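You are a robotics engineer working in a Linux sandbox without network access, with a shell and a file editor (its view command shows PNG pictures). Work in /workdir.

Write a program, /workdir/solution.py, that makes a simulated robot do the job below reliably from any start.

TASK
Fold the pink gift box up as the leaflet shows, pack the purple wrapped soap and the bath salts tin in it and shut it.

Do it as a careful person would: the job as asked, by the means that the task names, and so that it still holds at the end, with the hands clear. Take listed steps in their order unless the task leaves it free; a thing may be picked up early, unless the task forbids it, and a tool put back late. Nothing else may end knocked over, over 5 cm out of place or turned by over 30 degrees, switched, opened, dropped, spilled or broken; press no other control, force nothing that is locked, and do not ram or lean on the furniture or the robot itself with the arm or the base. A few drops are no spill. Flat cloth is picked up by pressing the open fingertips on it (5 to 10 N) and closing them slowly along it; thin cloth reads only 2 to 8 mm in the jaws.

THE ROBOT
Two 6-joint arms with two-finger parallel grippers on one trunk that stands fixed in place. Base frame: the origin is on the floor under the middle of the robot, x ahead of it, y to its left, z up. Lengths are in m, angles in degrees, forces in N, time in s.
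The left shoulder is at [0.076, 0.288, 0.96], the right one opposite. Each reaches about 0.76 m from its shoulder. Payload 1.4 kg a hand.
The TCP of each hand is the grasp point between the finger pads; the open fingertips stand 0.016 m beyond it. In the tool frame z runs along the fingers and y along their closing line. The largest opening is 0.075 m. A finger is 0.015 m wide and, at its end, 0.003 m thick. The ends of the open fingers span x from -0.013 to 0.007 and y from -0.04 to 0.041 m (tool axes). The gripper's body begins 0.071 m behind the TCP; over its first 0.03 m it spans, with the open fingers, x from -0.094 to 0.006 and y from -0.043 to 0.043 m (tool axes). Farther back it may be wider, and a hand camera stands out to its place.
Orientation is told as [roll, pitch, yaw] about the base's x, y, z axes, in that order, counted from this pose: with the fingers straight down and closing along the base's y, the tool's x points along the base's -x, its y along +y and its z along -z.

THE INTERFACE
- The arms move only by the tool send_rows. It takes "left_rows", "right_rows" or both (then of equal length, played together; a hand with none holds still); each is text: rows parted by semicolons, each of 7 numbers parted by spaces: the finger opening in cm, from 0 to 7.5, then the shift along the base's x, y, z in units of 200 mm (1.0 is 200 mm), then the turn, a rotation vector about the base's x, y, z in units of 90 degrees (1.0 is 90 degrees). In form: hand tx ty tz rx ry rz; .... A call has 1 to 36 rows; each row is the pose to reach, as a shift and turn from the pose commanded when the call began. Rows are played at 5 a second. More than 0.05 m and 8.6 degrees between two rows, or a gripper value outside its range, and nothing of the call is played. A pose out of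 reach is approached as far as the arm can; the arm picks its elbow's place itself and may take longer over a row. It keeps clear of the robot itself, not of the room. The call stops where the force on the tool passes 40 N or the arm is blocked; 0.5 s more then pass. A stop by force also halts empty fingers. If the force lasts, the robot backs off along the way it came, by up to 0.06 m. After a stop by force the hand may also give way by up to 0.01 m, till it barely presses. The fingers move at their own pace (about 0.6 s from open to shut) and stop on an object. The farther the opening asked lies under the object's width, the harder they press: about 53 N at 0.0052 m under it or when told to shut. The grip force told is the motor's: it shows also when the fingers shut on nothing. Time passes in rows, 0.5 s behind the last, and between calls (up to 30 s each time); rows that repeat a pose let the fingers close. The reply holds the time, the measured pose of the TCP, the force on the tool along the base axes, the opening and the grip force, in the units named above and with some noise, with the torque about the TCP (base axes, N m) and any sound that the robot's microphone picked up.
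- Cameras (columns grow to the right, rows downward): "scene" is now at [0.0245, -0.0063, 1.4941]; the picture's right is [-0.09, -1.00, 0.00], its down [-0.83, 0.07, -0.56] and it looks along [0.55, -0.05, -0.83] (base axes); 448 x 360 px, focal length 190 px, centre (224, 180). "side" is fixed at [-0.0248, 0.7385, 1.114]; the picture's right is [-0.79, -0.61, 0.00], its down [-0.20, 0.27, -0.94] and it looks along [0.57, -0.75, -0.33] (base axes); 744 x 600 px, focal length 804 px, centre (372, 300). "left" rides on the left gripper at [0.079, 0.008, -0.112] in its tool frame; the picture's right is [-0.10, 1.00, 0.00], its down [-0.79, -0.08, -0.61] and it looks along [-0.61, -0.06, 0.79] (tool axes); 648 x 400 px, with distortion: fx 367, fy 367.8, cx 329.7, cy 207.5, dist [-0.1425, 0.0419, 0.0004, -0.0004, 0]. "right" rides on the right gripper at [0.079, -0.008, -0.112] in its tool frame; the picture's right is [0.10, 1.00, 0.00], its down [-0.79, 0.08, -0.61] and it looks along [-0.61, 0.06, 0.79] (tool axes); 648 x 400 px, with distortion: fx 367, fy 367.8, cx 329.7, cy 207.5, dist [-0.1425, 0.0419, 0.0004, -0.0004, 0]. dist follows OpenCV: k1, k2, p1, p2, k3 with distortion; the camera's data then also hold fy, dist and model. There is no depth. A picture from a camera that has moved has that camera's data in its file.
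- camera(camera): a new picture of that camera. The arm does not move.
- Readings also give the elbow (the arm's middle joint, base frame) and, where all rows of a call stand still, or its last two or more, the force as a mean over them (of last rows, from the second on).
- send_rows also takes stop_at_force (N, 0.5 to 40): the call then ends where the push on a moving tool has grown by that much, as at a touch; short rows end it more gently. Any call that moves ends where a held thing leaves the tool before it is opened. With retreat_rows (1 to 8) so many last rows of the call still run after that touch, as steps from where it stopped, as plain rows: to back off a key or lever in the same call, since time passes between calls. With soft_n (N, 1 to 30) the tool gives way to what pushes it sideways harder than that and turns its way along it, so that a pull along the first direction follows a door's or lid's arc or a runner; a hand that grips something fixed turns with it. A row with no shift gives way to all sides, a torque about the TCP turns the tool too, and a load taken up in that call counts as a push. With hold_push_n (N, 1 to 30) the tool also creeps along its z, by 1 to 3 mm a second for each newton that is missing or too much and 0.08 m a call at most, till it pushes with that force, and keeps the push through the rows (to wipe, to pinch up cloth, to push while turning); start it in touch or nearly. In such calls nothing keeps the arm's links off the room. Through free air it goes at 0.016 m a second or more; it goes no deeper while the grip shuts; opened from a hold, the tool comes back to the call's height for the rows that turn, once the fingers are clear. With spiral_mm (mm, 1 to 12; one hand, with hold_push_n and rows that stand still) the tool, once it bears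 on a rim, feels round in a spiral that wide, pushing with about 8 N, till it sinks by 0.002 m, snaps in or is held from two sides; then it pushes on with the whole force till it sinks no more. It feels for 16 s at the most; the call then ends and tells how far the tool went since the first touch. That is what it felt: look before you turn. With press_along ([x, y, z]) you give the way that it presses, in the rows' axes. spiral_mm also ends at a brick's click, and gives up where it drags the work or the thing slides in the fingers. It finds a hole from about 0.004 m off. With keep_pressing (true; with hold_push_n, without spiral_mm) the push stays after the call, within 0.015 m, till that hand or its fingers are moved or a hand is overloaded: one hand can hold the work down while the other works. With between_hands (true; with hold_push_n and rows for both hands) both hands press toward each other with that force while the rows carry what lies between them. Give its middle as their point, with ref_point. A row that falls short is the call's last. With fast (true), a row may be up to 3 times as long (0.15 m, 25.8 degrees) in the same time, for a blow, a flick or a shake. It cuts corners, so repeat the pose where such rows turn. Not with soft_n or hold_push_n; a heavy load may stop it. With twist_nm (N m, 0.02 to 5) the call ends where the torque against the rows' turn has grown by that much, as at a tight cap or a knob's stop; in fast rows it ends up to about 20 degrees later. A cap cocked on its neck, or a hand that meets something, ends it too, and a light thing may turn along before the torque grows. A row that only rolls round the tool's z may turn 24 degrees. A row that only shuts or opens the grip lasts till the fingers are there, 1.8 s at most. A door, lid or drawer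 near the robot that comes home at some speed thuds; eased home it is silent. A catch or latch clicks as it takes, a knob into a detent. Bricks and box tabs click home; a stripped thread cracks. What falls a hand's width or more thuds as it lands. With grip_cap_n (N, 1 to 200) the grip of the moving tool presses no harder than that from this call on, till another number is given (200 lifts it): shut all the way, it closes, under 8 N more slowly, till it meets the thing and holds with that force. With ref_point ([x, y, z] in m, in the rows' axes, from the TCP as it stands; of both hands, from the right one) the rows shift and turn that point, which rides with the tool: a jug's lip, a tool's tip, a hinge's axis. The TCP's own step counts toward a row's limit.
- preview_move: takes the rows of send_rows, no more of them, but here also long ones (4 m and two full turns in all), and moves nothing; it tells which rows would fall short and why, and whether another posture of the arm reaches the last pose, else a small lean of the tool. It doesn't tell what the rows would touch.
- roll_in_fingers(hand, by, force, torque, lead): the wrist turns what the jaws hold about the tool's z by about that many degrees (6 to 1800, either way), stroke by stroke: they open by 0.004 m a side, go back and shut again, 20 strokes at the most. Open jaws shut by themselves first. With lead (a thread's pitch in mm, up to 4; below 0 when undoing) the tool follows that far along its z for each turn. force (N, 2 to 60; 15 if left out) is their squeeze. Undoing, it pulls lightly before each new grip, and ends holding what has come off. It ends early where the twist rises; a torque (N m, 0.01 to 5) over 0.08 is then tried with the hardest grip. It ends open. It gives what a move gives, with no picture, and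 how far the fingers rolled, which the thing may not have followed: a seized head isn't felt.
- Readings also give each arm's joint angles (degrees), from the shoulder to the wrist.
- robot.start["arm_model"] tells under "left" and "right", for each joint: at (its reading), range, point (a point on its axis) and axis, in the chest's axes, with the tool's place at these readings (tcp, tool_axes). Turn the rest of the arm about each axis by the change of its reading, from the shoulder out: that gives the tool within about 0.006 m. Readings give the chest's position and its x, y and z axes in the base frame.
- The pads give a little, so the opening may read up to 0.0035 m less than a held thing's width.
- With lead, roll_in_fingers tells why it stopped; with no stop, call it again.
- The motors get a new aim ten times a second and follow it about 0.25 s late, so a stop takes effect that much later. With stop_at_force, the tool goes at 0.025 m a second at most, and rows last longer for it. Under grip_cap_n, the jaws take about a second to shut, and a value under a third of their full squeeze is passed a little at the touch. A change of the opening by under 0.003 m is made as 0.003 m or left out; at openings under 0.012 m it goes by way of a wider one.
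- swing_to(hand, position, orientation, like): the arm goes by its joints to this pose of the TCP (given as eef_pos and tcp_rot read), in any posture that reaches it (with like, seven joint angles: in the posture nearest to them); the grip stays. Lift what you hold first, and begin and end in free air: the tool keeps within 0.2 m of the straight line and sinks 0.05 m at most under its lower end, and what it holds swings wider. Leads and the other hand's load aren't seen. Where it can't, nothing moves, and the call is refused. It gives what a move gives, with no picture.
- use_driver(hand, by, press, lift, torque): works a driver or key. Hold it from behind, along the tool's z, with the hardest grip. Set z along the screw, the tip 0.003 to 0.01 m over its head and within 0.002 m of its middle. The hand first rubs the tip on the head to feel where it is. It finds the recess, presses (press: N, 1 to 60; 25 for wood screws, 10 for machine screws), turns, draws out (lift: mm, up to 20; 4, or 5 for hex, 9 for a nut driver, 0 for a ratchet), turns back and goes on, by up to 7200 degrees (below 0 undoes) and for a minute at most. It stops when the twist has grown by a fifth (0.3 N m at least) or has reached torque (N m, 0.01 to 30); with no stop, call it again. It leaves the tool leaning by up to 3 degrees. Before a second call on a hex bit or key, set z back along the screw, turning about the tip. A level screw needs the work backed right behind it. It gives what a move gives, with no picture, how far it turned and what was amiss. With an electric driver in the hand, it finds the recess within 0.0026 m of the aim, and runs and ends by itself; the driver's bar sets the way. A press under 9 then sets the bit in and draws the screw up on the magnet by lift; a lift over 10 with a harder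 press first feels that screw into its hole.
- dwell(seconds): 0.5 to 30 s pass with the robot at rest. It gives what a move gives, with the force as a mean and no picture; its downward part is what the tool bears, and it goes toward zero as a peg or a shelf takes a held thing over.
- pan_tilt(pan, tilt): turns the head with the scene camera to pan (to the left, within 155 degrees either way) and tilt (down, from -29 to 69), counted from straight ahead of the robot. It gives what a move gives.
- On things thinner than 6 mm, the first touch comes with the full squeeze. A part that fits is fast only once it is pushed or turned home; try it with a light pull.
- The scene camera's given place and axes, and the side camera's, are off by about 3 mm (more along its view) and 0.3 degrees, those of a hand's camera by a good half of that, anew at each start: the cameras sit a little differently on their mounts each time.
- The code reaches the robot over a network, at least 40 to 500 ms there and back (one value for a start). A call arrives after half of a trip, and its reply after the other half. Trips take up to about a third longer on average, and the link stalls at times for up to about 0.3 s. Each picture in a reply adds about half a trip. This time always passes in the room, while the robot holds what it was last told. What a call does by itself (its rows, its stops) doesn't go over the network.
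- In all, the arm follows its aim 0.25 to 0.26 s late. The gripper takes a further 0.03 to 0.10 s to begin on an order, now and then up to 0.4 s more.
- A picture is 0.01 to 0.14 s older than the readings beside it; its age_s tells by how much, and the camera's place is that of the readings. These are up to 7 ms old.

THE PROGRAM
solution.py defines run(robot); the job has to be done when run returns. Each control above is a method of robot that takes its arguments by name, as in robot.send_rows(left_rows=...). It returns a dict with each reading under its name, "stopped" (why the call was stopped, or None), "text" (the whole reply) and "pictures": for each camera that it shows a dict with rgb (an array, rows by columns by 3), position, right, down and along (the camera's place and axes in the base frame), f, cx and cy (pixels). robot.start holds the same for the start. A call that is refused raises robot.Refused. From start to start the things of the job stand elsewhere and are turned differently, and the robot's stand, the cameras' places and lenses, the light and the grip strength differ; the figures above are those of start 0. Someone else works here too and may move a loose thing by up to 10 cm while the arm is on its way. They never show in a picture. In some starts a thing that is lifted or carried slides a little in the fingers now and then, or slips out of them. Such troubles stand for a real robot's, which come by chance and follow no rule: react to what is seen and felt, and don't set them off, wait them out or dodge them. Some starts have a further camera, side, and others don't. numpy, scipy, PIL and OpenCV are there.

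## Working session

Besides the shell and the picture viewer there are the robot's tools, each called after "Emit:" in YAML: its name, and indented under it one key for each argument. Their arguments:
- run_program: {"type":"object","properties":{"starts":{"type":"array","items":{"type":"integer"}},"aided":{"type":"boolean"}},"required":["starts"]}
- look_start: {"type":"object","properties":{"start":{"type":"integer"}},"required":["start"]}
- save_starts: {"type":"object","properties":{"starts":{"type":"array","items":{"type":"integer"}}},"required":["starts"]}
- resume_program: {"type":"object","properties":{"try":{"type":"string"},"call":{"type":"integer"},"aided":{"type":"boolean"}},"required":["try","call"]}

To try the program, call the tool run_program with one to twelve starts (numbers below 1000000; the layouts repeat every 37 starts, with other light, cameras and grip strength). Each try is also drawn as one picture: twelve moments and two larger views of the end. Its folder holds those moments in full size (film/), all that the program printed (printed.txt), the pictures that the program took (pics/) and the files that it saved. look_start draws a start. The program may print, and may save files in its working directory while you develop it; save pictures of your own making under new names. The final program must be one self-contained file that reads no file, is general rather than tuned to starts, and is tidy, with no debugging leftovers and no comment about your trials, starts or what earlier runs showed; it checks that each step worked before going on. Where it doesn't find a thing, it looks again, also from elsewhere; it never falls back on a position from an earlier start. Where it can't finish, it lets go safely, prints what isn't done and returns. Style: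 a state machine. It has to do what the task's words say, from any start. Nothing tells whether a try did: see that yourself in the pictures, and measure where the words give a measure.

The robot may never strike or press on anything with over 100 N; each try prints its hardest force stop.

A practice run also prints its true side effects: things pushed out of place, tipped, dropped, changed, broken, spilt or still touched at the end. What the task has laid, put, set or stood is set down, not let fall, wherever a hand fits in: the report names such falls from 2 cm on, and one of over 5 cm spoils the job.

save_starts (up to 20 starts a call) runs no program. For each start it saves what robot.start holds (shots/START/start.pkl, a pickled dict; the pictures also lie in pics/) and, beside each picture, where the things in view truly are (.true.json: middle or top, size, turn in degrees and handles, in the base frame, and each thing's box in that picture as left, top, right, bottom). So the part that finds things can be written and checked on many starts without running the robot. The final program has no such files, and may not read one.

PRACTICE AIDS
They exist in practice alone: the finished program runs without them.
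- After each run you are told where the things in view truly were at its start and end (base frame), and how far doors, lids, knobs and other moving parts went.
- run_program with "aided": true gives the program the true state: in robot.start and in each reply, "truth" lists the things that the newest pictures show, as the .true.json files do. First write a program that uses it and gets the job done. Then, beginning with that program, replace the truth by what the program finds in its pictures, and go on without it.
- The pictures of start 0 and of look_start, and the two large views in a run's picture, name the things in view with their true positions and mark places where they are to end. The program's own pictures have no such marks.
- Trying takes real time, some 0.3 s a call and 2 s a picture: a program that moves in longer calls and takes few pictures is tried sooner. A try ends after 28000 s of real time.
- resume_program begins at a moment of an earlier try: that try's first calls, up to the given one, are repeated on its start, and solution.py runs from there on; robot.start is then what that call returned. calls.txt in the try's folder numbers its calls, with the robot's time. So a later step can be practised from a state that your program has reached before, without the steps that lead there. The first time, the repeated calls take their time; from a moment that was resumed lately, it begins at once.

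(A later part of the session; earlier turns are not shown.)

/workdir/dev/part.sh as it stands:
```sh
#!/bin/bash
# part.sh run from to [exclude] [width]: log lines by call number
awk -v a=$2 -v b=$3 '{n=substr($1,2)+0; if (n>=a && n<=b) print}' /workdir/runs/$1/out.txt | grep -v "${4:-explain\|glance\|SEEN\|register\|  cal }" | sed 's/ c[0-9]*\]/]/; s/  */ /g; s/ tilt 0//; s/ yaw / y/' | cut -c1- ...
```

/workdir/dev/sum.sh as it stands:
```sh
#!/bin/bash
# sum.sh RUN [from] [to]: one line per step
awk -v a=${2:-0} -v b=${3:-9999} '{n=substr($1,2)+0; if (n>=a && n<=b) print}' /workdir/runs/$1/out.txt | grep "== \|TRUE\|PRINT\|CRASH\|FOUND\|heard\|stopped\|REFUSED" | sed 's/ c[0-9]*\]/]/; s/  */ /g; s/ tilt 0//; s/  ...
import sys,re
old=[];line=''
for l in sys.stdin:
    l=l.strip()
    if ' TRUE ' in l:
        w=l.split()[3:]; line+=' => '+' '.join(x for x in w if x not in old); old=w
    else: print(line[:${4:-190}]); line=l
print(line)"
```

```bash
cd /workdir; dev/sum.sh 105_start2 0 2000 170 | grep -n -B2 -A1 'Setback' | cut -c1-190 | head -60; python3 dev/shuts.py 105
```

```text
10-[109 t360]  left side left f-1 t0 y=12 d0 m44 c0.25
11-[114 t373] stopped: stopped in row 4 (left hand): the force on the tool passed its limit at 40 N (the readings
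12:[114 t373] PRINT Setback: stopped in row 4 (left hand): the force on the tool passed its limit at 40 N (the readings are from after the stop) => 
13-[116 t376]  left side left f-1 t0 y=12 d0 m44 c0.37
14-[124 t388] stopped: stopped in row 6 (left hand): the force on the tool passed its limit at 40 N (the readings
15:[124 t388] PRINT Setback: stopped in row 6 (left hand): the force on the tool passed its limit at 40 N (the readings are from after the stop) => 372,341,722
16-[128 t397]  left side left f-1 t0 y=12 d0 m44 c0.25 => 378,344,722 y25.0 ls=41
17-[139 t428]  left side left f-1 t0 y=-12 d0 m36 c0.15 => 379,344,722 y24.0 ls=81
18-[149 t470]  right back ear left f-1 t-85 y=-3 c0.06 | right left side f-1 t40 y=25 c0.29
19:[162 t506] PRINT Setback: the right arm could not be calibrated => 
20-[163 t506]  right back ear left f-1 t-85 y=-3 c0.06 | right left side f-1 t40 y=25 c0.28
--
47-[518 t1705] == CARRY for stand the box on its base left right side f-1 t-0.75 y=0 c0 -> 486,285,769 y132.7 ba => 484,284,769 y132.0
48-[533 t1746]  stand the box on its base left right side f-1 t-15 y=0 c0.18 => 493,299,721 bw=40
49:[577 t1870] PRINT Setback: the purple wrapped soap is not to be seen => 
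50:[611 t1952] PRINT Setback: the purple wrapped soap is not to be seen => 
51:[649 t2061] PRINT Setback: the purple wrapped soap is not to be seen => 
52:[694 t2186] PRINT Setback: the purple wrapped soap is not to be seen => 
53-[710 t2234] FOUND purple wrapped soap 487,-141,743 -79 | true [('491,-143,734', -78.0)]
--
55-[712 t2241] == CARRY for pack the purple wrapped soap left right side f-1 t0 y=0 c0 -> 374,58,721 y161.7 fw= => 376,64,721 y162.0
56-[723 t2285]  pack the purple wrapped soap right roll=180 lean=0 cant=6 c1.02 hand=right half=1 end=-90 => 
57:[780 t2442] PRINT Setback: the purple wrapped soap is not to be seen => 
58:[819 t2549] PRINT Setback: the purple wrapped soap is not to be seen => 
59-[854 t2655] FOUND purple wrapped soap 346,63,743 72 packed | true [('343,66,733', -108.0)]
--
62-[893 t2759] FOUND bath salts tin 407,133,744 0 packed | true [('408,133,733', -82.0)]
63-[893 t2759]  shut the lid left c0.14 | right f1 t0 y=0 c0.03
64:[920 t2816] PRINT Setback: the flap does not go in => 372,131,721 y176.0 bw=50 lid=43 rbe=89 lbe=89
65-[922 t2819]  shut the lid left c0.14 | right f1 t0 y=0 c0.02
66:[946 t2866] PRINT Setback: the flap does not go in => 374,137,721 y177.0 flap=70 rw=96 lw=95
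67-[952 t2879]  shut the lid left c0.14 | right f1 t0 y=0 c0.02
68:[976 t2929] PRINT Setback: the flap does not go in => 378,144,721 rw=94 lw=94
69-[978 t2934]  shut the lid left c0.14 | right f1 t0 y=0 c0.02 => 374,135,721 bw=87 lid=91 flap=89 rw=92 lw=92
105_start16  0 r l0 f64 | m-4,5 b1 90/67/64 | m-2,4 b0 90/67/64 | lid 67.0 75.0 | m0,-3 b1 86/75/112 | m-4,5 b8 87/86/92 END lid=94 flap=86
105_start2   0 r l0 f62 | m-5,4 b0 90/63/62 | m-2,2 b-1 90/65/72 | lid 65.0 76.0 | m-3,-2 b10 86/75/90 | m-3,-8 b10 90/71/96 END lid=43 flap=62
105_start2   1 r l43 f62 | m-6,7 b1 86/71/62 | m-2,4 b1 89/68/62 | lid 63.0 69.0 | m9,-6 b-9 84/69/121 | m6,-14 b-9 85/69/119 END lid=43 flap=70
105_start23  0 l l6 f46 | m-6,6 b0 90/68/46 | m-4,3 b-3 90/68/46 | lid 65.0 84.0 | m-6,-1 b10 87/84/58 | m-6,2 b11 87/86/48 END lid=51 flap=36
105_start23  1 l l51 f36 | m-5,7 b1 87/72/36 | m-5,4 b1 87/72/36 | lid 71.0 87.0 | m1,-1 b0 89/87/32 | m-10,10 b0 90/86/32 END lid=51 flap=38
105_start27  0 r l0 f62 | m-3,3 b0 90/62/62 | m-1,2 b0 90/64/68 | lid 64.0 74.0 | m0,-1 b2 86/74/112 | m0,1 b2 86/80/114 END lid=92 flap=88
105_start29  0 r l0 f64 | m-5,6 b4 90/66/64 | m-3,4 b3 90/66/64 | lid 62.0 70.0 | m7,-5 b-5 89/65/127 | m1,-3 b-2 86/78/130 END lid=91 flap=88
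105_start30  0 r l0 f52 | m-4,5 b2 90/65/52 | m-3,4 b1 90/65/53 | lid 65.0 75.0 | m0,-2 b5 86/75/107 | m-1,0 b6 86/81/103 END lid=94 flap=86
105_start31  0 l l0 f62 | m-4,4 b-2 90/68/62 | m0,2 b-4 89/70/63 | lid 70.0 82.0 | m-1,0 b4 86/82/95 | m-2,1 b4 87/86/92 END lid=95 flap=85
105_start32  0 r l0 f63 | m-5,5 b1 90/69/63 | m-3,3 b-1 90/69/63 | lid 69.0 75.0 | m1,-3 b1 86/75/115 | m-1,-3 b1 86/81/123 END lid=95 flap=85
105_start35  0 r l0 f63 | m-3,6 b1 90/68/63 | m-2,4 b0 90/67/63 | lid 66.0 75.0 | m-4,-3 b5 86/75/105 | m-4,5 b8 87/86/92 END lid=93 flap=86
105_start6   0 l l0 f62 | m-4,3 b-4 90/64/62 | m2,1 b-7 87/68/67 | lid 68.0 76.0 | m1,1 b-4 86/76/110 | m-5,5 b4 87/86/92 END lid=91 flap=89
```

```bash
cd /workdir; dev/part.sh 105_start23 672 717 'explain' 200 | cut -c1-200; echo; dev/part.sh 105_start2 893 946 'explain' 200
```

```text
[672 t2191] FOUND bath salts tin 454,115,744 0 packed | true [('457,123,733', 29.0)]
[672 t2191] == WORK shut the lid right cost=0.23 | left flip=-1 tilt=-15 y=0 cost=0.13
[675 t2201] glance n 43/46 share 0.93 score 1633 missed [] view [ 2.6 -1.7 1.1 -0. -0.6 -0.2] box -1,1
[677 t2210] glance n 25/34 share 0.74 score 1117 missed [] view [ 0.8 0. 0.1 -0. -0.2 0.2] box 0,0
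[678 t2212] do:264 r miss -2,2,4 w0 F 4,1,-2 
[679 t2214] do:266 l miss 0,-1,0 w75 F 1,1,-1 
[681 t2223] do:268 l miss 2,-6,6 w75 p 0,0,-2 F -4,2,2 bw=90 lid=68 rbe=90 lbe=90
[682 t2227] do:269 r miss -1,1,2 w0 F 5,2,-1 
[683 t2228] serv:609 r miss 1,1,3 w0 p 0,0,0 F -4,-2,1 439,99,721
[683 t2228] serv:609 l miss 1,-4,3 w75 p 0,-1,-2 F -2,0,2 
[684 t2229] serv:609 r miss 1,1,3 w0 p 0,0,1 F -4,-2,-1 439,98,721 lid=67
[684 t2229] serv:609 l miss 1,-2,2 w75 p 0,-1,-1 F -1,1,1 
[685 t2230] serv:609 r miss 1,0,1 w0 p 0,0,2 F -2,-1,-1 440,96,721 y=32.0 lid=65
[685 t2230] serv:609 l miss 0,0,1 w75 p 1,-1,0 F -2,2,0 
[686 t2231] serv:609 r miss 0,-2,-1 w0 p 0,1,1 F 1,-1,1 bw=89 lid=66 flap=48
[686 t2231] serv:609 l miss -1,3,0 w75 p 1,-2,0 F -2,0,0 
[687 t2232] serv:609 r miss 0,-2,-1 w0 p 0,1,0 F -2,-2,1 
[687 t2232] serv:609 l miss -2,3,0 w75 p 1,-1,0 F 2,0,-1 
[688 t2233] serv:609 r miss 0,-2,-1 w0 p 0,1,0 F -4,-1,1 lid=67
[688 t2233] serv:609 l miss -2,3,0 w75 p 1,-1,0 F 0,-1,0 
[689 t2234] serv:609 r miss 0,-2,1 w0 p -1,1,-1 F 3,0,1 439,96,721 bw=85 lid=73 flap=51 rbe=89
[689 t2234] serv:609 l miss -3,4,0 w75 p 1,-2,0 F -1,0,0 
[690 t2236] serv:609 r miss 0,-2,1 w0 p -1,1,-1 F 2,-1,1 
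[690 t2236] serv:609 l miss -3,4,0 w75 p 1,-1,0 F 0,0,0 
[691 t2236] serv:609 r miss 0,-2,1 w0 p -1,1,0 F -2,-2,2 
[691 t2236] serv:609 l miss -2,3,0 w75 p 0,-1,0 F -1,-1,0 
[692 t2238] serv:609 r miss 1,-2,-2 w0 p -2,2,0 F 4,-2,3 436,100,721 flap=54
[692 t2238] serv:609 l miss -1,4,0 w75 p 1,-1,1 F -4,1,0 
[693 t2239] serv:609 r miss 1,-2,0 w0 p -1,2,-1 F 0,-3,2 lid=74 flap=57 lbe=89
[693 t2239] serv:609 l miss -1,2,0 w75 p 1,-1,0 F -3,0,1 
[694 t2240] serv:609 r miss -1,2,-1 w0 p -2,3,0 F 8,-2,1 436,101,721 bw=86 lid=75 flap=65 lw=98
[694 t2240] serv:609 l miss -1,3,0 w75 p 1,-2,0 F 1,2,0 
[695 t2241] serv:609 r miss 0,1,0 w0 p -2,3,-1 F 6,-2,1 435,101,721 flap=66
[695 t2241] serv:609 l miss 0,2,0 w75 p 1,-2,0 F -1,2,0 
[696 t2242] serv:609 r miss -3,3,-6 w0 p -3,4,1 F 7,-3,1 435,103,721 y=33.0 bw=85 lid=74 flap=67
[696 t2242] serv:609 l miss 0,1,0 w75 p 1,-2,0 F 0,3,0 
[697 t2243] serv:609 r miss -2,3,-4 w0 p -3,4,-1 F 10,-2,1 434,103,721 flap=71
[697 t2243] serv:609 l miss 1,1,0 w75 p 1,-2,0 F -3,2,1 
[698 t2244] serv:609 r miss 0,2,-2 w0 p -3,4,-2 F -1,-7,2 433,105,721 y=32.0 bw=86 lid=75
[698 t2244] serv:609 l miss 2,0,0 w75 p 1,-1,1 F -4,2,1 
[699 t2246] serv:609 r miss 5,3,2 w0 p -3,4,-2 F -2,-6,3 428,108,721 y=30.0 bw=87 lid=84 flap=59 rw=97 lbe=90
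[699 t2246] serv:609 l miss 4,-5,-1 w75 p 1,-1,1 F -4,3,2 
[700 t2247] serv:609 r miss 5,2,1 w0 p -3,5,-1 F 3,-5,4 flap=58
[700 t2247] serv:609 l miss 4,-5,-1 w75 p 2,-2,0 F -5,5,2 
[701 t2248] serv:609 r miss 4,3,2 w0 p -2,5,-1 F -4,-7,3 
[701 t2248] serv:609 l miss 4,-5,-1 w75 p 2,-3,0 F -5,5,1 
[702 t2250] do:277 l miss 2,-6,2 w75 p 2,-3,-3 F -6,5,3 428,109,721 lid=86 flap=48
[703 t2252] do:285 r miss 1,0,0 w0 F -7,-3,2 bw=90 lid=85 flap=43 rbe=90
[703 t2252] do:285 l miss 2,-5,5 w75 p 1,-1,-3 F -1,1,3 
[704 t2253] do:286 l miss 0,-2,-5 w75 p 1,-1,-2 F -4,3,6 430,105,721 lid=86 flap=36 rbe=91
[705 t2254] sink:252 l miss 0,-2,-4 w75 p 1,-1,-4 F -3,3,6 flap=35
[706 t2256] sink:252 l miss 0,-3,-3 w75 p 1,-1,-4 F -2,2,7 flap=34
[707 t2257] sink:252 l miss 1,-3,-3 w75 p 1,-1,-6 F -4,3,8 flap=31
[708 t2258] sink:252 l miss 0,-3,-3 w75 p 1,-1,-6 F -1,4,9 flap=30
[709 t2259] sink:252 l miss 0,-3,-3 w75 p 1,-1,-8 F -2,2,9 flap=28
[710 t2261] sink:252 l miss 1,-3,-2 w75 p 1,-1,-8 F -3,2,10 flap=27
[711 t2262] sink:252 l miss 1,-3,-2 w75 p 1,-1,-10 F -2,2,11 flap=25
[713 t2299] do:289 l miss 0,1,0 w75 F -1,-2,-1 430,104,721 y=29.0 lid=82 flap=36
[717 t2313] SEEN 426,99,721 y28.9 fw=90 wt=86 iw=93 bw=49 lid=51 flap=36 rs=89 rfe=90 rbe=76 rw=99 ls=89 lfe=90 lbe=88 lw=97
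[717 t2313] TRUE 430,104,721 y29.0 fw=90 wt=79 iw=100 bw=49 lid=51 flap=36 rs=89 rfe=90 rbe=91 rw=97 ls=91 lfe=90 lbe=90 lw=98
[717 t2313] == WORK shut the lid right cost=0.23 | left flip=-1 tilt=0 y=0 cost=0.03

[893 t2759] FOUND bath salts tin 407,133,744 0 packed | true [('408,133,733', -82.0)]
[893 t2759] == WORK shut the lid left cost=0.14 | right flip=1 tilt=0 y=0 cost=0.03
[896 t2770] glance n 14/16 share 0.88 score 2005 missed [] view [ 0.4 -0.5 -0.2 -0. -0.1 0.1] box 0,0
[898 t2776] glance n 0/25 share 0.00 score 1331 missed ['flap'] view [ 0. -0. 0. -0. -0. -0.] box 0,0
[898 t2776] glance n 14/28 share 0.50 score 1824 missed ['bw'] view [ 1.7 -3.9 -3. -0.7 -0. -0.4] box 0,0
[899 t2778] do:264 l miss -1,-1,2 w0 F 0,1,1 
[900 t2780] do:266 r miss 0,2,1 w74 F -2,0,0 
[902 t2789] do:268 r miss -1,5,4 w74 p 0,0,-2 F -1,-3,2 bw=90 lid=63
[903 t2792] do:269 l miss 0,-1,0 w0 F 2,0,-1 
[904 t2794] serv:609 l miss 2,0,2 w0 p 0,-1,-1 F -2,2,2 373,142,721 lid=65 flap=72
[904 t2794] serv:609 r miss -1,2,2 w74 p 0,1,-2 F 0,-1,1 
[905 t2795] serv:609 l miss 2,0,3 w0 p 0,-1,0 F -1,1,2 bw=89 flap=73
[905 t2795] serv:609 r miss -1,1,2 w74 p 0,2,-1 F -2,-3,2 
[906 t2795] serv:609 l miss 2,1,2 w0 p 0,-1,1 F 0,0,1 bw=90
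[906 t2795] serv:609 r miss 0,-1,1 w74 p 0,2,0 F 0,-2,1 
[907 t2796] serv:609 l miss 1,2,-1 w0 p 0,-2,0 F 0,4,3 bw=86 lid=68 flap=79
[907 t2796] serv:609 r miss -1,-7,-1 w74 p 0,3,0 F 2,-1,1 
[908 t2797] serv:609 l miss 0,3,-1 w0 p 0,-2,0 F 0,3,2 bw=85 lid=69 flap=80
[908 t2797] serv:609 r miss -1,-7,-1 w74 p 0,2,-1 F 0,0,1 
[909 t2798] serv:609 l miss 0,3,0 w0 p 0,-2,0 F 0,1,2 373,141,721 lid=70
[909 t2798] serv:609 r miss -1,-6,-1 w74 p 0,1,-1 F 1,-1,0 
[910 t2800] serv:609 l miss -1,2,-1 w0 p 0,-3,0 F 1,3,2 373,140,721 flap=92 rbe=89 lbe=89
[910 t2800] serv:609 r miss 0,-6,-1 w74 p 0,2,-1 F -1,-1,1 
[911 t2800] serv:609 l miss -1,2,0 w0 p 0,-3,0 F -1,3,3 373,139,721 lid=71 flap=90
[911 t2800] serv:609 r miss 0,-5,0 w74 p 0,1,-2 F 1,0,2 
[912 t2801] serv:609 l miss -1,2,0 w0 p 0,-2,-1 F 2,2,2 flap=88
[912 t2801] serv:609 r miss 0,-4,0 w74 p 0,0,-2 F 0,0,2 
[913 t2802] serv:609 l miss -1,1,0 w0 p 0,-4,0 F 2,5,2 372,135,721 y=176.0 lid=73 flap=96
[913 t2802] serv:609 r miss 2,-1,1 w74 p 0,1,-2 F 0,-1,2 
[914 t2804] serv:609 l miss -2,3,-4 w0 p 0,-3,1 F 0,2,3 372,131,721 bw=86 lid=76 flap=88
[914 t2804] serv:609 r miss 2,4,-2 w74 p 0,1,-2 F -2,-5,4 
[915 t2805] serv:609 l miss 1,1,0 w0 p 0,-3,0 F -1,3,2 lid=75 flap=89
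[915 t2805] serv:609 r miss 2,4,-2 w74 p 0,1,-2 F -3,-6,5 
[916 t2806] serv:609 l miss 1,1,0 w0 p 0,-3,0 F 0,2,3 flap=90
[916 t2806] serv:609 r miss 2,3,-2 w74 p 0,2,-3 F -2,-6,4 
[917 t2807] do:277 r miss 1,3,-8 w74 p 0,2,-3 F -3,-7,6 bw=90 lid=71 flap=96 rbe=90 lbe=90
[918 t2808] do:280 r miss 0,3,2 w74 F 4,3,-1 bw=85 lid=74 flap=91 rbe=89 lbe=89
[919 t2810] do:281 l miss 2,0,1 w0 F -2,-2,1 bw=86 lid=72 flap=63
[920 t2816] do:282 r miss 2,0,0 w74 F 1,0,-1 bw=50 lid=43
[920 t2816] PRINT Setback: the flap does not go in
[922 t2819] SEEN 372,130,721 y176.4 fw=90 wt=86 iw=93 bw=52 lid=41 flap=63 rs=89 rfe=90 rbe=88 rw=100 ls=89 lfe=90 lbe=91 lw=98
[922 t2819] TRUE 372,131,721 y176.0 fw=90 wt=80 iw=99 bw=50 lid=43 flap=62 rs=89 rfe=90 rbe=89 rw=99 ls=89 lfe=90 lbe=89 lw=98
[922 t2819] == WORK shut the lid left cost=0.14 | right flip=1 tilt=0 y=0 cost=0.02
[925 t2832] glance n 13/15 share 0.87 score 1955 missed [] view [ 0.1 0.4 -0. 0.1 -0. 0. ] box 0,0
[927 t2835] glance n 8/21 share 0.38 score 2547 missed ['lid'] view [ 0.5 -0.4 -0.7 -0.2 0.1 -0.2] box 0,0
[927 t2835] glance n 14/18 share 0.78 score 2657 missed [] view [-0.2 -4.9 -0.5 -0.7 -0.5 -0.1] box 0,0
[928 t2836] do:264 l miss 1,-1,2 w0 F 0,1,0 372,130,721 flap=62
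[929 t2838] do:266 r miss 1,1,1 w74 F -3,-2,1 
[930 t2843] do:268 r miss 2,6,7 w74 p 0,0,-2 F -2,-2,1 bw=86 lid=71 rbe=91 rw=96 lbe=91 lw=95
[931 t2846] do:269 l miss 0,0,1 w0 F 2,1,-1 bw=87 lid=70
[932 t2847] serv:609 l miss 3,1,3 w0 p 0,-1,-1 F 1,0,0 bw=89 lid=68
[932 t2847] serv:609 r miss 1,2,4 w74 p 0,1,-2 F 0,1,1 
[933 t2848] serv:609 l miss 3,2,2 w0 p 0,-1,0 F -2,1,2 bw=88
[933 t2848] serv:609 r miss 0,-1,2 w74 p 0,1,0 F -2,-2,1 
[934 t2849] serv:609 l miss 2,3,1 w0 p 1,-1,1 F -3,0,1 flap=63
[934 t2849] serv:609 r miss 0,-1,1 w74 p 0,1,0 F -1,-3,-1 
[935 t2850] serv:609 l miss -1,2,-2 w0 p 1,-2,1 F 2,3,1 373,131,721 bw=87 lid=69 flap=76
[935 t2850] serv:609 r miss 0,-2,1 w75 p 0,2,1 F -1,-3,-1 
[936 t2851] serv:609 l miss -5,2,-2 w0 p 1,-3,1 F -2,3,2 bw=86 flap=94
[936 t2851] serv:609 r miss 0,-2,1 w75 p 0,3,1 F -1,-5,0 
[937 t2852] serv:609 l miss -4,2,-2 w0 p 0,-3,0 F 0,3,3 flap=96
[937 t2852] serv:609 r miss 0,-2,1 w75 p 0,3,1 F -2,-5,0 
[938 t2853] serv:609 l miss -1,2,-1 w0 p 0,-3,0 F 1,3,2 flap=97
[938 t2853] serv:609 r miss 0,-2,1 w75 p 0,3,1 F -1,-4,-1 
[939 t2854] serv:609 l miss 1,2,-1 w0 p -1,-4,0 F 0,4,1 flap=116
[939 t2854] serv:609 r miss 0,-2,1 w75 p 0,4,1 F -3,-6,0 
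[940 t2856] serv:609 l miss 4,8,-4 w0 p -1,-4,1 F 0,1,2 375,140,721 y=177.0 bw=87 lid=63 flap=126
[940 t2856] serv:609 r miss -5,-14,-11 w74 p 0,4,1 F -1,-4,2 
[941 t2857] serv:609 l miss 4,6,1 w0 p 0,-3,0 F -1,1,1 bw=85 lid=67 flap=123
[941 t2857] serv:609 r miss -4,-11,-8 w74 p 0,2,-2 F -2,-3,4 
[942 t2858] serv:609 l miss 3,3,3 w0 p 0,-2,0 F -1,0,0 bw=84 lid=69 flap=121 rbe=89 lbe=89
[942 t2858] serv:609 r miss -4,-9,-6 w75 p -1,1,-4 F 2,0,4 
[943 t2859] do:277 r miss -2,-6,-14 w74 p -1,1,-3 F -2,-3,7 bw=85 flap=119
[944 t2860] do:280 r miss -1,-1,-2 w74 F 4,2,-1 374,137,721 bw=84 lid=68 flap=112
[945 t2862] do:281 l miss 3,1,1 w0 F -2,-2,0 flap=70
[946 t2866] do:282 r miss 1,0,0 w74 F 2,2,-2 bw=50 lid=43
[946 t2866] PRINT Setback: the flap does not go in
```

```bash
cd /workdir; dev/part.sh 105_start23 755 866 'serv|sink| do:' 190 | cut -c1-190 | head -70
```

```text
[755 t2415] do:289 l miss 1,-1,0 w75 F 2,0,-1 435,99,721 bw=88 lid=83 flap=34
[757 t2420] explain 1 n 21/104 share 0.20 score 2464 missed ['bw', 'ls'] | 423,99,722 y28.5 fw=89 wt=86 iw=93 bw=66 lid=95 flap=53 rs=89 rfe=90 rbe=76 rw=99 ls=89 lfe=90 lbe=88 lw=97
[759 t2428] explain 2 n 133/169 share 0.79 score 4664 missed [] | 405,115,721 y19.7 fw=89 wt=86 iw=93 bw=85 lid=72 flap=40 rs=89 rfe=90 rbe=76 rw=99 ls=89 lfe=90 lbe=88 lw=97
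[759 t2428] SEEN 405,115,721 y19.7 fw=90 wt=86 iw=93 bw=85 lid=72 flap=40 rs=89 rfe=90 rbe=76 rw=99 ls=89 lfe=90 lbe=88 lw=97
[759 t2428] TRUE 411,121,721 y20.0 fw=90 wt=79 iw=100 bw=49 lid=51 flap=38 rs=90 rfe=90 rbe=89 rw=97 ls=91 lfe=90 lbe=89 lw=98
[759 t2428] == WORK shut the lid right cost=0.18 | left flip=-1 tilt=0 y=0 cost=0.00
[762 t2448] glance n 1/30 share 0.03 score 769 missed ['flap'] view [-0. -0. 0. -0. 0. 0.] box 0,0
[762 t2448] glance n 16/27 share 0.59 score 1423 missed [] view [-2.1 -6.7 -2.7 -0.4 0.2 -0.2] box 0,0
[764 t2450] glance n 7/54 share 0.13 score 2080 missed ['bw', 'lid', 'rw'] view [-0.3 0.2 -0.6 0.1 0.1 -0. ] box 0,0
[764 t2450] glance n 18/50 share 0.36 score 2346 missed ['lid', 'rw'] view [-8. 1.7 -5. -0.1 0.8 -0.4] box 0,0
[764 t2450] PRINT Setback: the box is not as it was
[766 t2457] explain 1 n 120/146 share 0.82 score 1938 missed [] | 407,112,721 y19.7 fw=90 wt=86 iw=93 bw=67 lid=58 flap=39 rs=90 rfe=90 rbe=77 rw=98 ls=89 lfe=90 lbe=88 lw=100
[768 t2461] explain 2 n 187/221 share 0.85 score 3369 missed [] | 407,111,720 y19.6 fw=89 wt=86 iw=93 bw=66 lid=58 flap=39 rs=90 rfe=90 rbe=76 rw=100 ls=89 lfe=90 lbe=88 lw=97
[770 t2480] explain 3 n 223/306 share 0.73 score 5581 missed [] | 408,110,720 y19.7 fw=89 wt=86 iw=93 bw=66 lid=58 flap=39 rs=90 rfe=90 rbe=76 rw=99 ls=89 lfe=90 lbe=88 lw=97
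[770 t2480] SEEN 408,110,721 y19.7 fw=90 wt=86 iw=93 bw=66 lid=58 flap=39 rs=89 rfe=90 rbe=76 rw=99 ls=89 lfe=90 lbe=88 lw=97
[770 t2480] TRUE 412,115,721 y20.0 fw=90 wt=79 iw=100 bw=52 lid=53 flap=38 rs=90 rfe=90 rbe=89 rw=97 ls=91 lfe=90 lbe=89 lw=98
[770 t2480] == WORK shut the lid right cost=0.17 | left flip=-1 tilt=0 y=0 cost=0.00
[773 t2495] glance n 11/15 share 0.73 score 1755 missed [] view [ 0.7 0.3 0.7 0.1 -0.1 -0.2] box 0,0
[775 t2499] glance n 9/44 share 0.20 score 2507 missed ['flap', 'rw'] view [-0.7 -0.7 0.4 -0.2 -0. -0.2] box 0,0
[775 t2499] glance n 10/44 share 0.23 score 2574 missed ['lid', 'flap'] view [-1. -4.7 -2.9 -0.1 0.3 -0.2] box 0,0
[775 t2499] PRINT Setback: the box is not as it was
[777 t2504] explain 1 n 91/102 share 0.89 score 2147 missed [] | 409,110,721 y19.2 fw=89 wt=86 iw=93 bw=50 lid=55 flap=36 rs=89 rfe=90 rbe=76 rw=97 ls=89 lfe=90 lbe=88 lw=97
[777 t2504] SEEN 409,110,721 y19.2 fw=90 wt=86 iw=93 bw=50 lid=55 flap=36 rs=89 rfe=90 rbe=76 rw=97 ls=89 lfe=90 lbe=88 lw=97
[777 t2504] TRUE 412,115,721 y20.0 fw=90 wt=79 iw=100 bw=52 lid=53 flap=38 rs=90 rfe=90 rbe=89 rw=97 ls=91 lfe=90 lbe=89 lw=98
[777 t2504] == WORK shut the lid right cost=0.18 | left flip=-1 tilt=0 y=0 cost=0.00
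[781 t2522] register n 99/149 share 0.66 score 1594 missed ['ls'] -3,7,-2,0,0,-1
[781 t2522] cal left [ 0.5 -0.2 0.3 -0.7 -0.2 -0.5] moved -2,2,-3 [-0.1 -0.2 -0.1] misfit [0.1]
[784 t2535] register n 27/53 share 0.51 score 1802 missed ['bw'] -1,-3,0,-1,0,0
[787 t2548] register n 100/108 share 0.93 score 2840 missed [] 2,2,2,0,1,1
[787 t2548] cal left [-0. -0.9 0.7 0. -0.7 -0.5] moved 2,0,-4 [ 0.2 -0.3 -0. ] misfit [0.8 0.6]
[790 t2561] register n 116/130 share 0.89 score 1792 missed [] -3,2,2,0,0,-1
[790 t2561] cal left [-0.3 -0.6 0.2 0.2 -0.9 -1.1] moved 0,0,-4 [ 0.3 -0.4 0. ] misfit [0.6 1.1 0.7]
[792 t2570] register n 140/164 share 0.85 score 2823 missed [] -4,0,-1,0,-1,0
[792 t2570] cal left [ 0.1 -0.2 -0.1 0.2 -0.6 -0.8] moved 0,1,-2 [ 0.2 -0.6 -0. ] misfit [0.6 1.3 0.6 0.4]
[794 t2578] register n 78/90 share 0.87 score 1174 missed [] -3,-3,3,0,1,0
[794 t2578] cal left [ 0.1 -0.1 1.6 -1.7 -0.8 -0.8] moved -1,1,5 [ 0.4 -0.5 -0. ] misfit [1. 1.4 0.5 0.5 1. ]
[796 t2584] register n 86/100 share 0.86 score 1253 missed [] 1,-4,2,1,0,0
[796 t2584] cal left [-0. -0.1 1.4 -1.7 -0.8 -1. ] moved -2,1,4 [ 0.4 -0.4 0. ] misfit [1.1 1.4 0.5 0.5 0.9 0.7]
[798 t2589] register n 105/118 share 0.89 score 3685 missed [] 1,-4,-1,1,0,0
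[798 t2589] cal left [ 0. -0. 1.3 -1.6 -0.8 -0.9] moved -2,0,4 [ 0.4 -0.4 0. ] misfit [1.2 1.4 0.5 0.6 0.9 0.6 0.4]
[801 t2601] register n 103/123 share 0.84 score 2212 missed [] -1,-3,-2,0,0,0
[801 t2601] cal left [-0. -0.2 1. -1.1 -0.9 -0.9] moved -1,0,1 [ 0.5 -0.5 0. ] misfit [1.1 1.5 0.5 0.6 0.9 0.7 0.4 0.6]
[801 t2601] == WORK shut the lid right cost=0.18 | left flip=-1 tilt=0 y=0 cost=0.00
[803 t2610] glance n 12/14 share 0.86 score 1755 missed [] view [ 0.8 0.5 1. 0.2 -0.2 -0.1] box 0,0
[805 t2618] glance n 25/31 share 0.81 score 2938 missed [] view [ 0.5 -0.7 -1.2 -0. 0.3 -0. ] box 0,0
[806 t2620] do:264 r miss 0,2,0 w0 F 0,0,1 412,115,721 y=20.0 bw=52 lid=53 flap=38 rbe=89 lbe=89
[807 t2621] do:266 l miss 0,0,0 w75 F -1,1,1 
[808 t2626] do:268 l miss -2,-1,-11 w75 p 0,0,-2 F -4,1,5 413,115,721 bw=89 lid=57 rbe=93 lbe=90
[809 t2630] do:269 r miss -1,5,1 w0 F -1,-3,1 flap=43
[810 t2631] serv:609 r miss -1,4,5 w0 p 0,0,-1 F 3,-1,3 lid=61 flap=54
[810 t2631] serv:609 l miss -2,-1,-11 w75 p 0,-1,-2 F -3,1,6 
[811 t2632] serv:609 r miss 0,2,5 w0 p 0,1,0 F -2,-2,1 lid=62 flap=52
[811 t2632] serv:609 l miss -2,-1,-10 w75 p 0,-1,-5 F -2,2,8 
[812 t2634] serv:609 r miss 1,-3,2 w0 p 0,1,2 F -2,-3,0 lid=63 flap=50
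[812 t2634] serv:609 l miss -2,-1,-10 w75 p 0,-1,-6 F -2,2,8 
[813 t2635] serv:609 r miss 1,-4,-5 w0 p 0,2,1 F 0,-2,1 413,114,721 bw=90 flap=47
[813 t2635] serv:609 l miss -2,1,-10 w75 p 0,-2,-6 F -2,2,8 
[814 t2636] serv:609 r miss 1,-3,-2 w0 p 0,1,0 F 0,-2,2 lid=64 flap=46
[814 t2636] serv:609 l miss -2,1,-10 w75 p 0,-2,-6 F -2,3,8 
[815 t2637] serv:609 r miss 1,-1,3 w0 p 0,1,-1 F 0,-1,2 lid=66
[815 t2637] serv:609 l miss -2,1,-10 w75 p -1,-2,-6 F -1,3,9 
[816 t2638] serv:609 r miss 1,-2,-1 w0 p -1,2,-1 F 3,-1,2 lid=67
[816 t2638] serv:609 l miss -2,1,-10 w75 p 0,-3,-6 F -1,4,9 
[817 t2639] serv:609 r miss 2,-2,1 w0 p 0,2,-1 F 0,-2,2 lid=69
[817 t2639] serv:609 l miss -2,1,-10 w75 p -1,-3,-6 F 0,4,10 
[818 t2640] serv:609 r miss 2,-2,3 w0 p 0,2,-1 F -2,-3,2 
[818 t2640] serv:609 l miss -2,1,-10 w75 p -1,-3,-6 F -1,3,8 
[819 t2641] serv:609 r miss 1,-2,-2 w0 p -1,3,0 F -5,-5,1 lid=70 flap=48
[819 t2641] serv:609 l miss -2,2,-10 w75 p -1,-4,-6 F 1,4,8 
[820 t2642] serv:609 r miss 1,-3,-2 w0 p 0,3,0 F -2,-3,2 flap=46
```

```bash
cd /workdir; sed -n 1,125p src/20_card.py
```

```text
# ---------------------------------------------------------------- the card

def mirrored(points):
    return [(-x, y) for x, y in reversed(points)]


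def both_halves(points):
    return points + mirrored(points)


def layout():
    """Per panel: parent, a point of its crease, the way out from there and its outline, in the flat blank.

    The origin is the middle of the base; the lid lies toward +y. The base and the back wall both turn
    on their common crease, which always rests on the table.
    """
    panels = {
        'base': (None, (0, 71.5), (0, -1), both_halves([(81.5, -71.5), (81.5, 71.5)])),
        'front wall': ('base', (0, -71.5), (0, -1), both_halves([(81.5, -122.6), (81.5, -71.5)])),
        'wall top': ('front wall', (0, -122.6), (0, -1), both_halves([(78, -129.3), (78.5, -122.6)])),
        'inner wall': ('wall top', (0, -129.3), (0, -1), both_halves([(76, -178.5), (78, -129.3)])),
        'back wall': (None, (0, 71.5), (0, 1), both_halves([(81, 71.5), (81, 122.7)])),
        'lid': ('back wall', (0, 122.7), (0, 1), both_halves([(77.1, 122.7), (77.1, 255.6)])),
        'flap': ('lid', (0, 255.6), (0, 1), both_halves([(72, 255.6), (61, 298)]))}
    for name, sign in (('right', 1), ('left', -1)):
        own, side = list if sign > 0 else mirrored, name + ' side'
        panels[side] = ('base', (81.5 * sign, 0), (sign, 0),
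                        own([(81.5, -68.2), (132.7, -68.2), (132.7, 68.2), (81.5, 68.2)]))
        panels[name + ' front ear'] = (side, (107.8 * sign, -68.2), (0, -1), own(
            [(84.3, -68.2), (84.3, -126.5), (121, -126.5), (131.3, -106.5), (131.3, -68.2)]))
        panels[name + ' back ear'] = (side, (107.8 * sign, 68.2), (0, 1), own(
            [(131.3, 68.2), (131.3, 106), (121, 126.5), (84.3, 126.5), (84.3, 68.2)]))
        panels[name + ' wing'] = ('lid', (77.1 * sign, 205), (sign, 0), own(
            [(77.1, 128.5), (86, 131), (100, 144), (120.5, 176), (120.5, 233), (77.1, 248)]))
    return panels


LAYOUT = layout()
PANELS = list(LAYOUT)
SIDES = ('left side', 'right side')
FRONT_EARS = ('left front ear', 'right front ear')
BACK_EARS = ('left back ear', 'right back ear')
FRONT = ('front wall', 'wall top', 'inner wall')
WINGS = ('left wing', 'right wing')
HALF_CARD = 1.5


def parent(name):
    return LAYOUT[name][0]


def opposite(side):
    return SIDES[1 - SIDES.index(side)]


def family(name):
    """A panel and all that hang on it."""
    return {name}.union(*(family(k) for k in PANELS if parent(k) == name))


def crease(name):
    """Frame of a crease in the flat blank: x outward, y along the crease, z up."""
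    _, point, out, _ = LAYOUT[name]
    out = np.r_[out, 0.0]
    return frame(np.array([out, np.cross(EZ, out), EZ]).T, np.r_[point, 0] * MM)


def bend(degrees):
    return frame(turn(-EY * np.radians(degrees)))


CREASES = {name: crease(name) for name in PANELS}
CARRIES = np.array([[k in family(j) for j in PANELS] for k in PANELS])


def card_shape():
    """Points along the panels' rims, and the planes that bound each panel as a solid."""
    rim = SimpleNamespace(point=[], out=[], panel=[], length=[])
    planes, is_cut = np.zeros((len(PANELS), 8, 4)), np.zeros((len(PANELS), 8), bool)
    for k, name in enumerate(PANELS):
        corners = np.c_[LAYOUT[name][3], np.zeros(len(LAYOUT[name][3]))] * MM
        creases = [inv(CREASES[j]) for j in PANELS if j == name or parent(j) == name]
        planes[k], planes[k, 1] = (0, 0, 1, HALF_CARD * MM), (0, 0, -1, HALF_CARD * MM)
        for i, (a, b) in enumerate(zip(corners, np.roll(corners, -1, 0))):
            length, out = np.linalg.norm(b - a), np.cross(unit(b - a), EZ)
            planes[k, 2 + i] = np.r_[out, out @ a]
            is_cut[k, 2 + i] = all(np.abs(apply(C, [a, b])[:, 0]).max() > 0.1 * MM for C in creases)
            count = max(1, round(length / 0.007))
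            for t in (np.arange(count) + 0.5) / count:
                for values, value in zip(vars(rim).values(), (a + (b - a) * t, out, k, length / count)):
                    values.append(value)
    return SimpleNamespace(**{k: np.array(v) for k, v in vars(rim).items()}), planes, is_cut


RIM, PLANES, IS_CUT = card_shape()


class Box:
    """Where the card lies on the table, and the angles of its hinges."""

    def __init__(self, place, angle=None):
        self.place, self.angle = place, angle or dict.fromkeys(PANELS, 0.0)

    def at(self, place):
        return Box(place, self.angle)

    def bent(self, angles):
        return Box(self.place, {**self.angle, **angles})

    def frames(self):
        """Per panel, the pose that takes the flat blank's points to where they are."""
        frames = {None: self.place}
        for name, C in CREASES.items():
            frames[name] = frames[parent(name)] @ C @ bend(self.angle[name]) @ inv(C)
        return frames

    def stack(self):
        return np.array([self.frames[name] for name in PANELS])

    def rim(self):
        T = self.stack[RIM.panel]
        return np.einsum('nij,nj->ni', T[:, :3, :3], RIM.point) + T[:, :3, 3]
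```

```bash
cd /workdir; dev/part.sh 105_start18 446 475 'explain' 200 | cut -c1-200; cat dev/strokes.py | head -30; for r in 098 101 105; do for d in runs/${r}_start*; do dev/sum.sh $(basename $d) 0 2000 170 | grep 'd2.80' | sed "s/^/$(basename $d) /" | cut -c1-130; done; done | grep -v 105_start18
```

```text
[446 t1488] SEEN 450,88,767 y60.6 base=39 fw=90 wt=86 iw=93 lid=8 rs=89 rfe=90 rbe=87 ls=89 lfe=90 lbe=92 lw=91
[446 t1488] TRUE 450,88,767 y61.0 tilt 39 fw=90 wt=75 iw=104 bw=39 lid=7 rs=89 rfe=90 rbe=92 ls=89 lfe=90 lbe=92 lw=90
[446 t1488] == WORK fold the right wing left flip=-1 tilt=0 y=0 dip=2.80 most=28 behind=20.60 cost=0.54
[449 t1518] glance n 45/70 share 0.64 score 4459 missed [] view [ 0.3 -0.4 -0. -0. 0. -0.2] box 0,0
[449 t1518] glance n 47/70 share 0.67 score 4560 missed [] view [ 4.3 -1.1 -0.4 0. 0.6 -0.8] box 0,0
[450 t1520] pin_:746 l miss 1,-1,2 w74 F 0,0,0 
[451 t1521] sett:816 l miss 2,0,0 w74 F 1,-1,-2 
[452 t1524] pin_:749 l miss -1,3,13 w74 p -2,-3,-23 F 0,2,17 445,91,778 y=60.0 t=46 lid=6
[452 t1524] down a= 0.3 lean -2.2 w 74.1 g 0.1 pin -25,-4,-11 out 49,-3,-14 card 0,7,10 F 1,3,16 cmd 26
[453 t1525] sque:763 l miss -2,1,13 w66 p -2,-3,-23 F 1,4,17 446,92,778
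[453 t1525] seize a= 0.3 lean -2.2 w 66.4 g 13.3 pin -24,-4,-11 out 42,-4,-14 card 1,7,10 F 4,3,16 cmd 25
[454 t1528] sque:763 l miss 1,6,14 w55 p -2,-3,-23 F 2,6,17 
[454 t1528] top 46 a= 0.3 lean 25.9 w 55.4 g 0.0 pin -26,-4,-11 out 23,-1,14 card 1,7,10 F 6,4,16 cmd 45
[456 t1536] do:787 l miss 0,1,0 w74 F 2,0,-1 451,89,767 y=61.0 t=39
[458 t1542] SEEN 450,91,766 y60.7 base=38 fw=90 wt=86 iw=93 lid=7 rs=89 rfe=90 rbe=87 rw=5 ls=89 lfe=90 lbe=93 lw=91
[458 t1542] TRUE 451,89,767 y61.0 tilt 39 fw=90 wt=75 iw=104 bw=39 lid=6 rs=89 rfe=90 rbe=92 ls=89 lfe=90 lbe=92 lw=90
[458 t1542] == WORK fold the right wing left flip=-1 tilt=0 y=0 dip=2.80 most=28 behind=20.65 cost=0.55
[460 t1570] glance n 52/81 share 0.64 score 4585 missed [] view [ 0.5 -0.6 -0.4 -0.1 0.1 -0.3] box 0,0
[460 t1570] glance n 54/81 share 0.67 score 4603 missed ['lbe'] view [ 4.1 0. -0.6 -0.1 0.7 -0.9] box 0,0
[461 t1571] pin_:746 l miss 1,-1,1 w74 F 0,-1,2 
[462 t1572] sett:816 l miss 2,1,0 w74 F -1,0,-1 
[463 t1575] pin_:749 l miss -1,3,12 w74 p -2,-3,-23 F 3,1,19 446,92,778 t=45
[463 t1575] down a= 0.3 lean -2.3 w 74.1 g 0.0 pin -26,-3,-10 out 48,-3,-13 card -1,5,11 F 3,0,19 cmd 26
[464 t1577] sque:763 l miss -2,1,12 w66 p -2,-3,-23 F 1,4,16 446,93,778
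[464 t1577] seize a= 0.2 lean -2.4 w 66.4 g 11.4 pin -25,-3,-10 out 42,-3,-13 card 0,6,11 F 4,3,16 cmd 24
[465 t1579] sque:763 l miss 2,7,14 w52 p -2,-3,-23 F 1,6,16 447,93,778
[465 t1579] top 52 a= 0.1 lean 25.5 w 52.2 g 0.1 pin -27,-4,-10 out 20,-2,12 card 1,5,11 F 6,4,16 cmd 43
[467 t1588] do:787 l miss 1,1,1 w74 F 0,0,-1 451,91,767 t=39
[473 t1602] SEEN 451,91,766 y61.0 base=38 fw=90 wt=86 iw=93 lid=8 rs=89 rfe=90 rbe=87 ls=89 lfe=90 lbe=92 lw=92
[473 t1602] TRUE 451,91,767 y61.0 tilt 39 fw=90 wt=75 iw=104 bw=39 lid=6 rs=89 rfe=90 rbe=92 ls=89 lfe=90 lbe=92 lw=90
[473 t1602] == WORK fold the right wing left flip=-1 tilt=0 y=0 dip=2.80 most=28 behind=20.59 cost=0.54
[475 t1631] glance n 42/72 share 0.58 score 4439 missed [] view [ 0. -0.1 0.1 -0. 0.1 -0.2] box 0,0
[475 t1631] glance n 45/72 share 0.62 score 4513 missed ['lbe'] view [ 4.3 -0.3 -1.6 -0.2 0.5 -1. ] box 0,0
import re,sys,glob
for r in sys.argv[1:]:
  for d in sorted(glob.glob(f'/workdir/runs/{r}_*')):
    L=open(d+'/out.txt').read().split('\n'); cur=None; out={}; true={}
    for l in L:
        if 'TRUE' in l:
            true={k:int(v) for k,v in re.findall(r'(\w+)=(-?\d+)',l)}
            if cur: out.setdefault(cur[0],[]).append(f"{cur[1]}{true.get(cur[0],0)}"); cur=None
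        m=re.search(r'WORK fold the (.*?) (left|right) flip.*dip=([\d.]+).*cost=([\d.]+)',l)
        if m:
            n=m[1]; n=''.join(w[0] for w in n.split()) if ' ' in n else n
            cur=(n,{'0':'','2.80':f'g({float(m[4]):.1f})','8':f'B({float(m[4]):.1f})'}[m[3]])
    print(d.split('/')[-1], ' | '.join(k+' '+' '.join(v) for k,v in out.items()))
098_start1 [22 t66]  right side left f1 t0 y=36 d2.80 m28 c0.70 => 468,246,722 y169.0 rs=17
098_start1 [32 t106]  right side left f1 t0 y=36 d2.80 m36 c0.26 => 471,245,722 rs=33
098_start24 [21 t54]  right side left f1 t0 y=-12 d2.80 m28 c0.60 => 419,220,722 y166.0 rs=19
098_start24 [72 t213]  left side left f1 t0 y=12 d2.80 m28 c0.55 => 347,344,722
098_start24 [86 t253]  left side left f1 t0 y=12 d2.80 m28 c0.55 => 346,348,722 ls=13
098_start24 [98 t286]  left side left f1 t0 y=12 d2.80 m36 c0.07 => 347,347,722 ls=33
098_start24 [402 t1253]  right wing left f-1 t0 y=0 d2.80 m28 c0.53 => 480,92,769 rw=21
098_start24 [431 t1359]  flap left f1 t-15 y=-24 d2.80 m28 c0.76 => 480,92,769 flap=20
101_start14 [94 t289]  left side left f-1 t0 y=-36 d2.80 m36 c0.26 => 436,331,722 ls=35
101_start18 [25 t75]  right side left f1 t-15 y=12 d2.80 m28 c0.85 => 357,158,722 rs=17
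101_start18 [37 t118]  right side left f1 t-15 y=12 d2.80 m36 c0.31 => 355,157,722 y-159.0 rs=36
101_start18 [58 t188]  left side left f-1 t0 y=12 d2.80 m28 c0.93 => 353,156,722 ls=14
101_start18 [69 t226]  left side left f-1 t0 y=12 d2.80 m36 c0.46 => 343,150,722 rs=77 ls=24
101_start6 [25 t78]  right side left f1 t0 y=36 d2.80 m28 c0.63 => 351,247,722 rs=17
101_start6 [37 t122]  right side left f1 t0 y=36 d2.80 m36 c0.15 => 355,249,722 rs=32
101_start6 [66 t207]  left side left f-1 t0 y=12 d2.80 m28 c0.89 => 
101_start6 [79 t247]  left side left f-1 t0 y=12 d2.80 m28 c0.90 => 354,247,722 ls=17
101_start6 [91 t285]  left side left f-1 t0 y=12 d2.80 m36 c0.43 => 344,239,722 y-149.0 ls=29
101_start6 [453 t1470]  right wing left f-1 t0 y=0 d2.80 m28 c0.53 => rw=22
101_start6 [512 t1678]  flap left f-1 t0 y=24 d2.80 m28 c0.19 => 386,365,767 flap=37
105_start29 [348 t1100]  left wing left f-1 t0 y=0 d2.80 m28 c0.08 => 390,41,769 lw=35
105_start31 [23 t73]  left side left f1 t0 y=-12 d2.80 m28 c0.67 => 371,163,722 y5.0 ls=19
105_start31 [34 t111]  left side left f1 t0 y=-12 d2.80 m36 c0.21 => 374,163,722 ls=36
105_start31 [68 t231]  right side left f-1 t0 y=-12 d2.80 m28 c0.57 => rs=17
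105_start31 [79 t268]  right side left f-1 t0 y=12 d2.80 m36 c0.11 => 321,276,722 y79.0 rs=35
105_start31 [372 t1307]  right wing left f-1 t0 y=0 d2.80 m28 c0.55 => 469,127,767 40 rw=22
105_start31 [437 t1544]  flap left f-1 t0 y=0 d2.80 m28 c0.29 => 396,373,767 flap=43
105_start6 [25 t76]  right side left f1 t0 y=36 d2.80 m28 c0.64 => 353,248,722 rs=13
105_start6 [37 t120]  right side left f1 t0 y=36 d2.80 m36 c0.18 => 358,250,722 rs=28
105_start6 [69 t214]  left side left f-1 t0 y=12 d2.80 m28 c0.95 => 
105_start6 [82 t255]  left side left f-1 t0 y=12 d2.80 m28 c0.95 => 364,253,722 y-150.0 ls=9
105_start6 [93 t294]  left side left f-1 t0 y=12 d2.80 m36 c0.96 => 358,248,722 rs=76 ls=23
105_start6 [426 t1428]  right wing left f-1 t0 y=0 d2.80 m28 c0.54 => 452,42,766 y55.0 rw=8
105_start6 [437 t1481]  right wing left f-1 t0 y=0 d2.80 m28 c0.54 => 453,41,766 y56.0 rw=27
```

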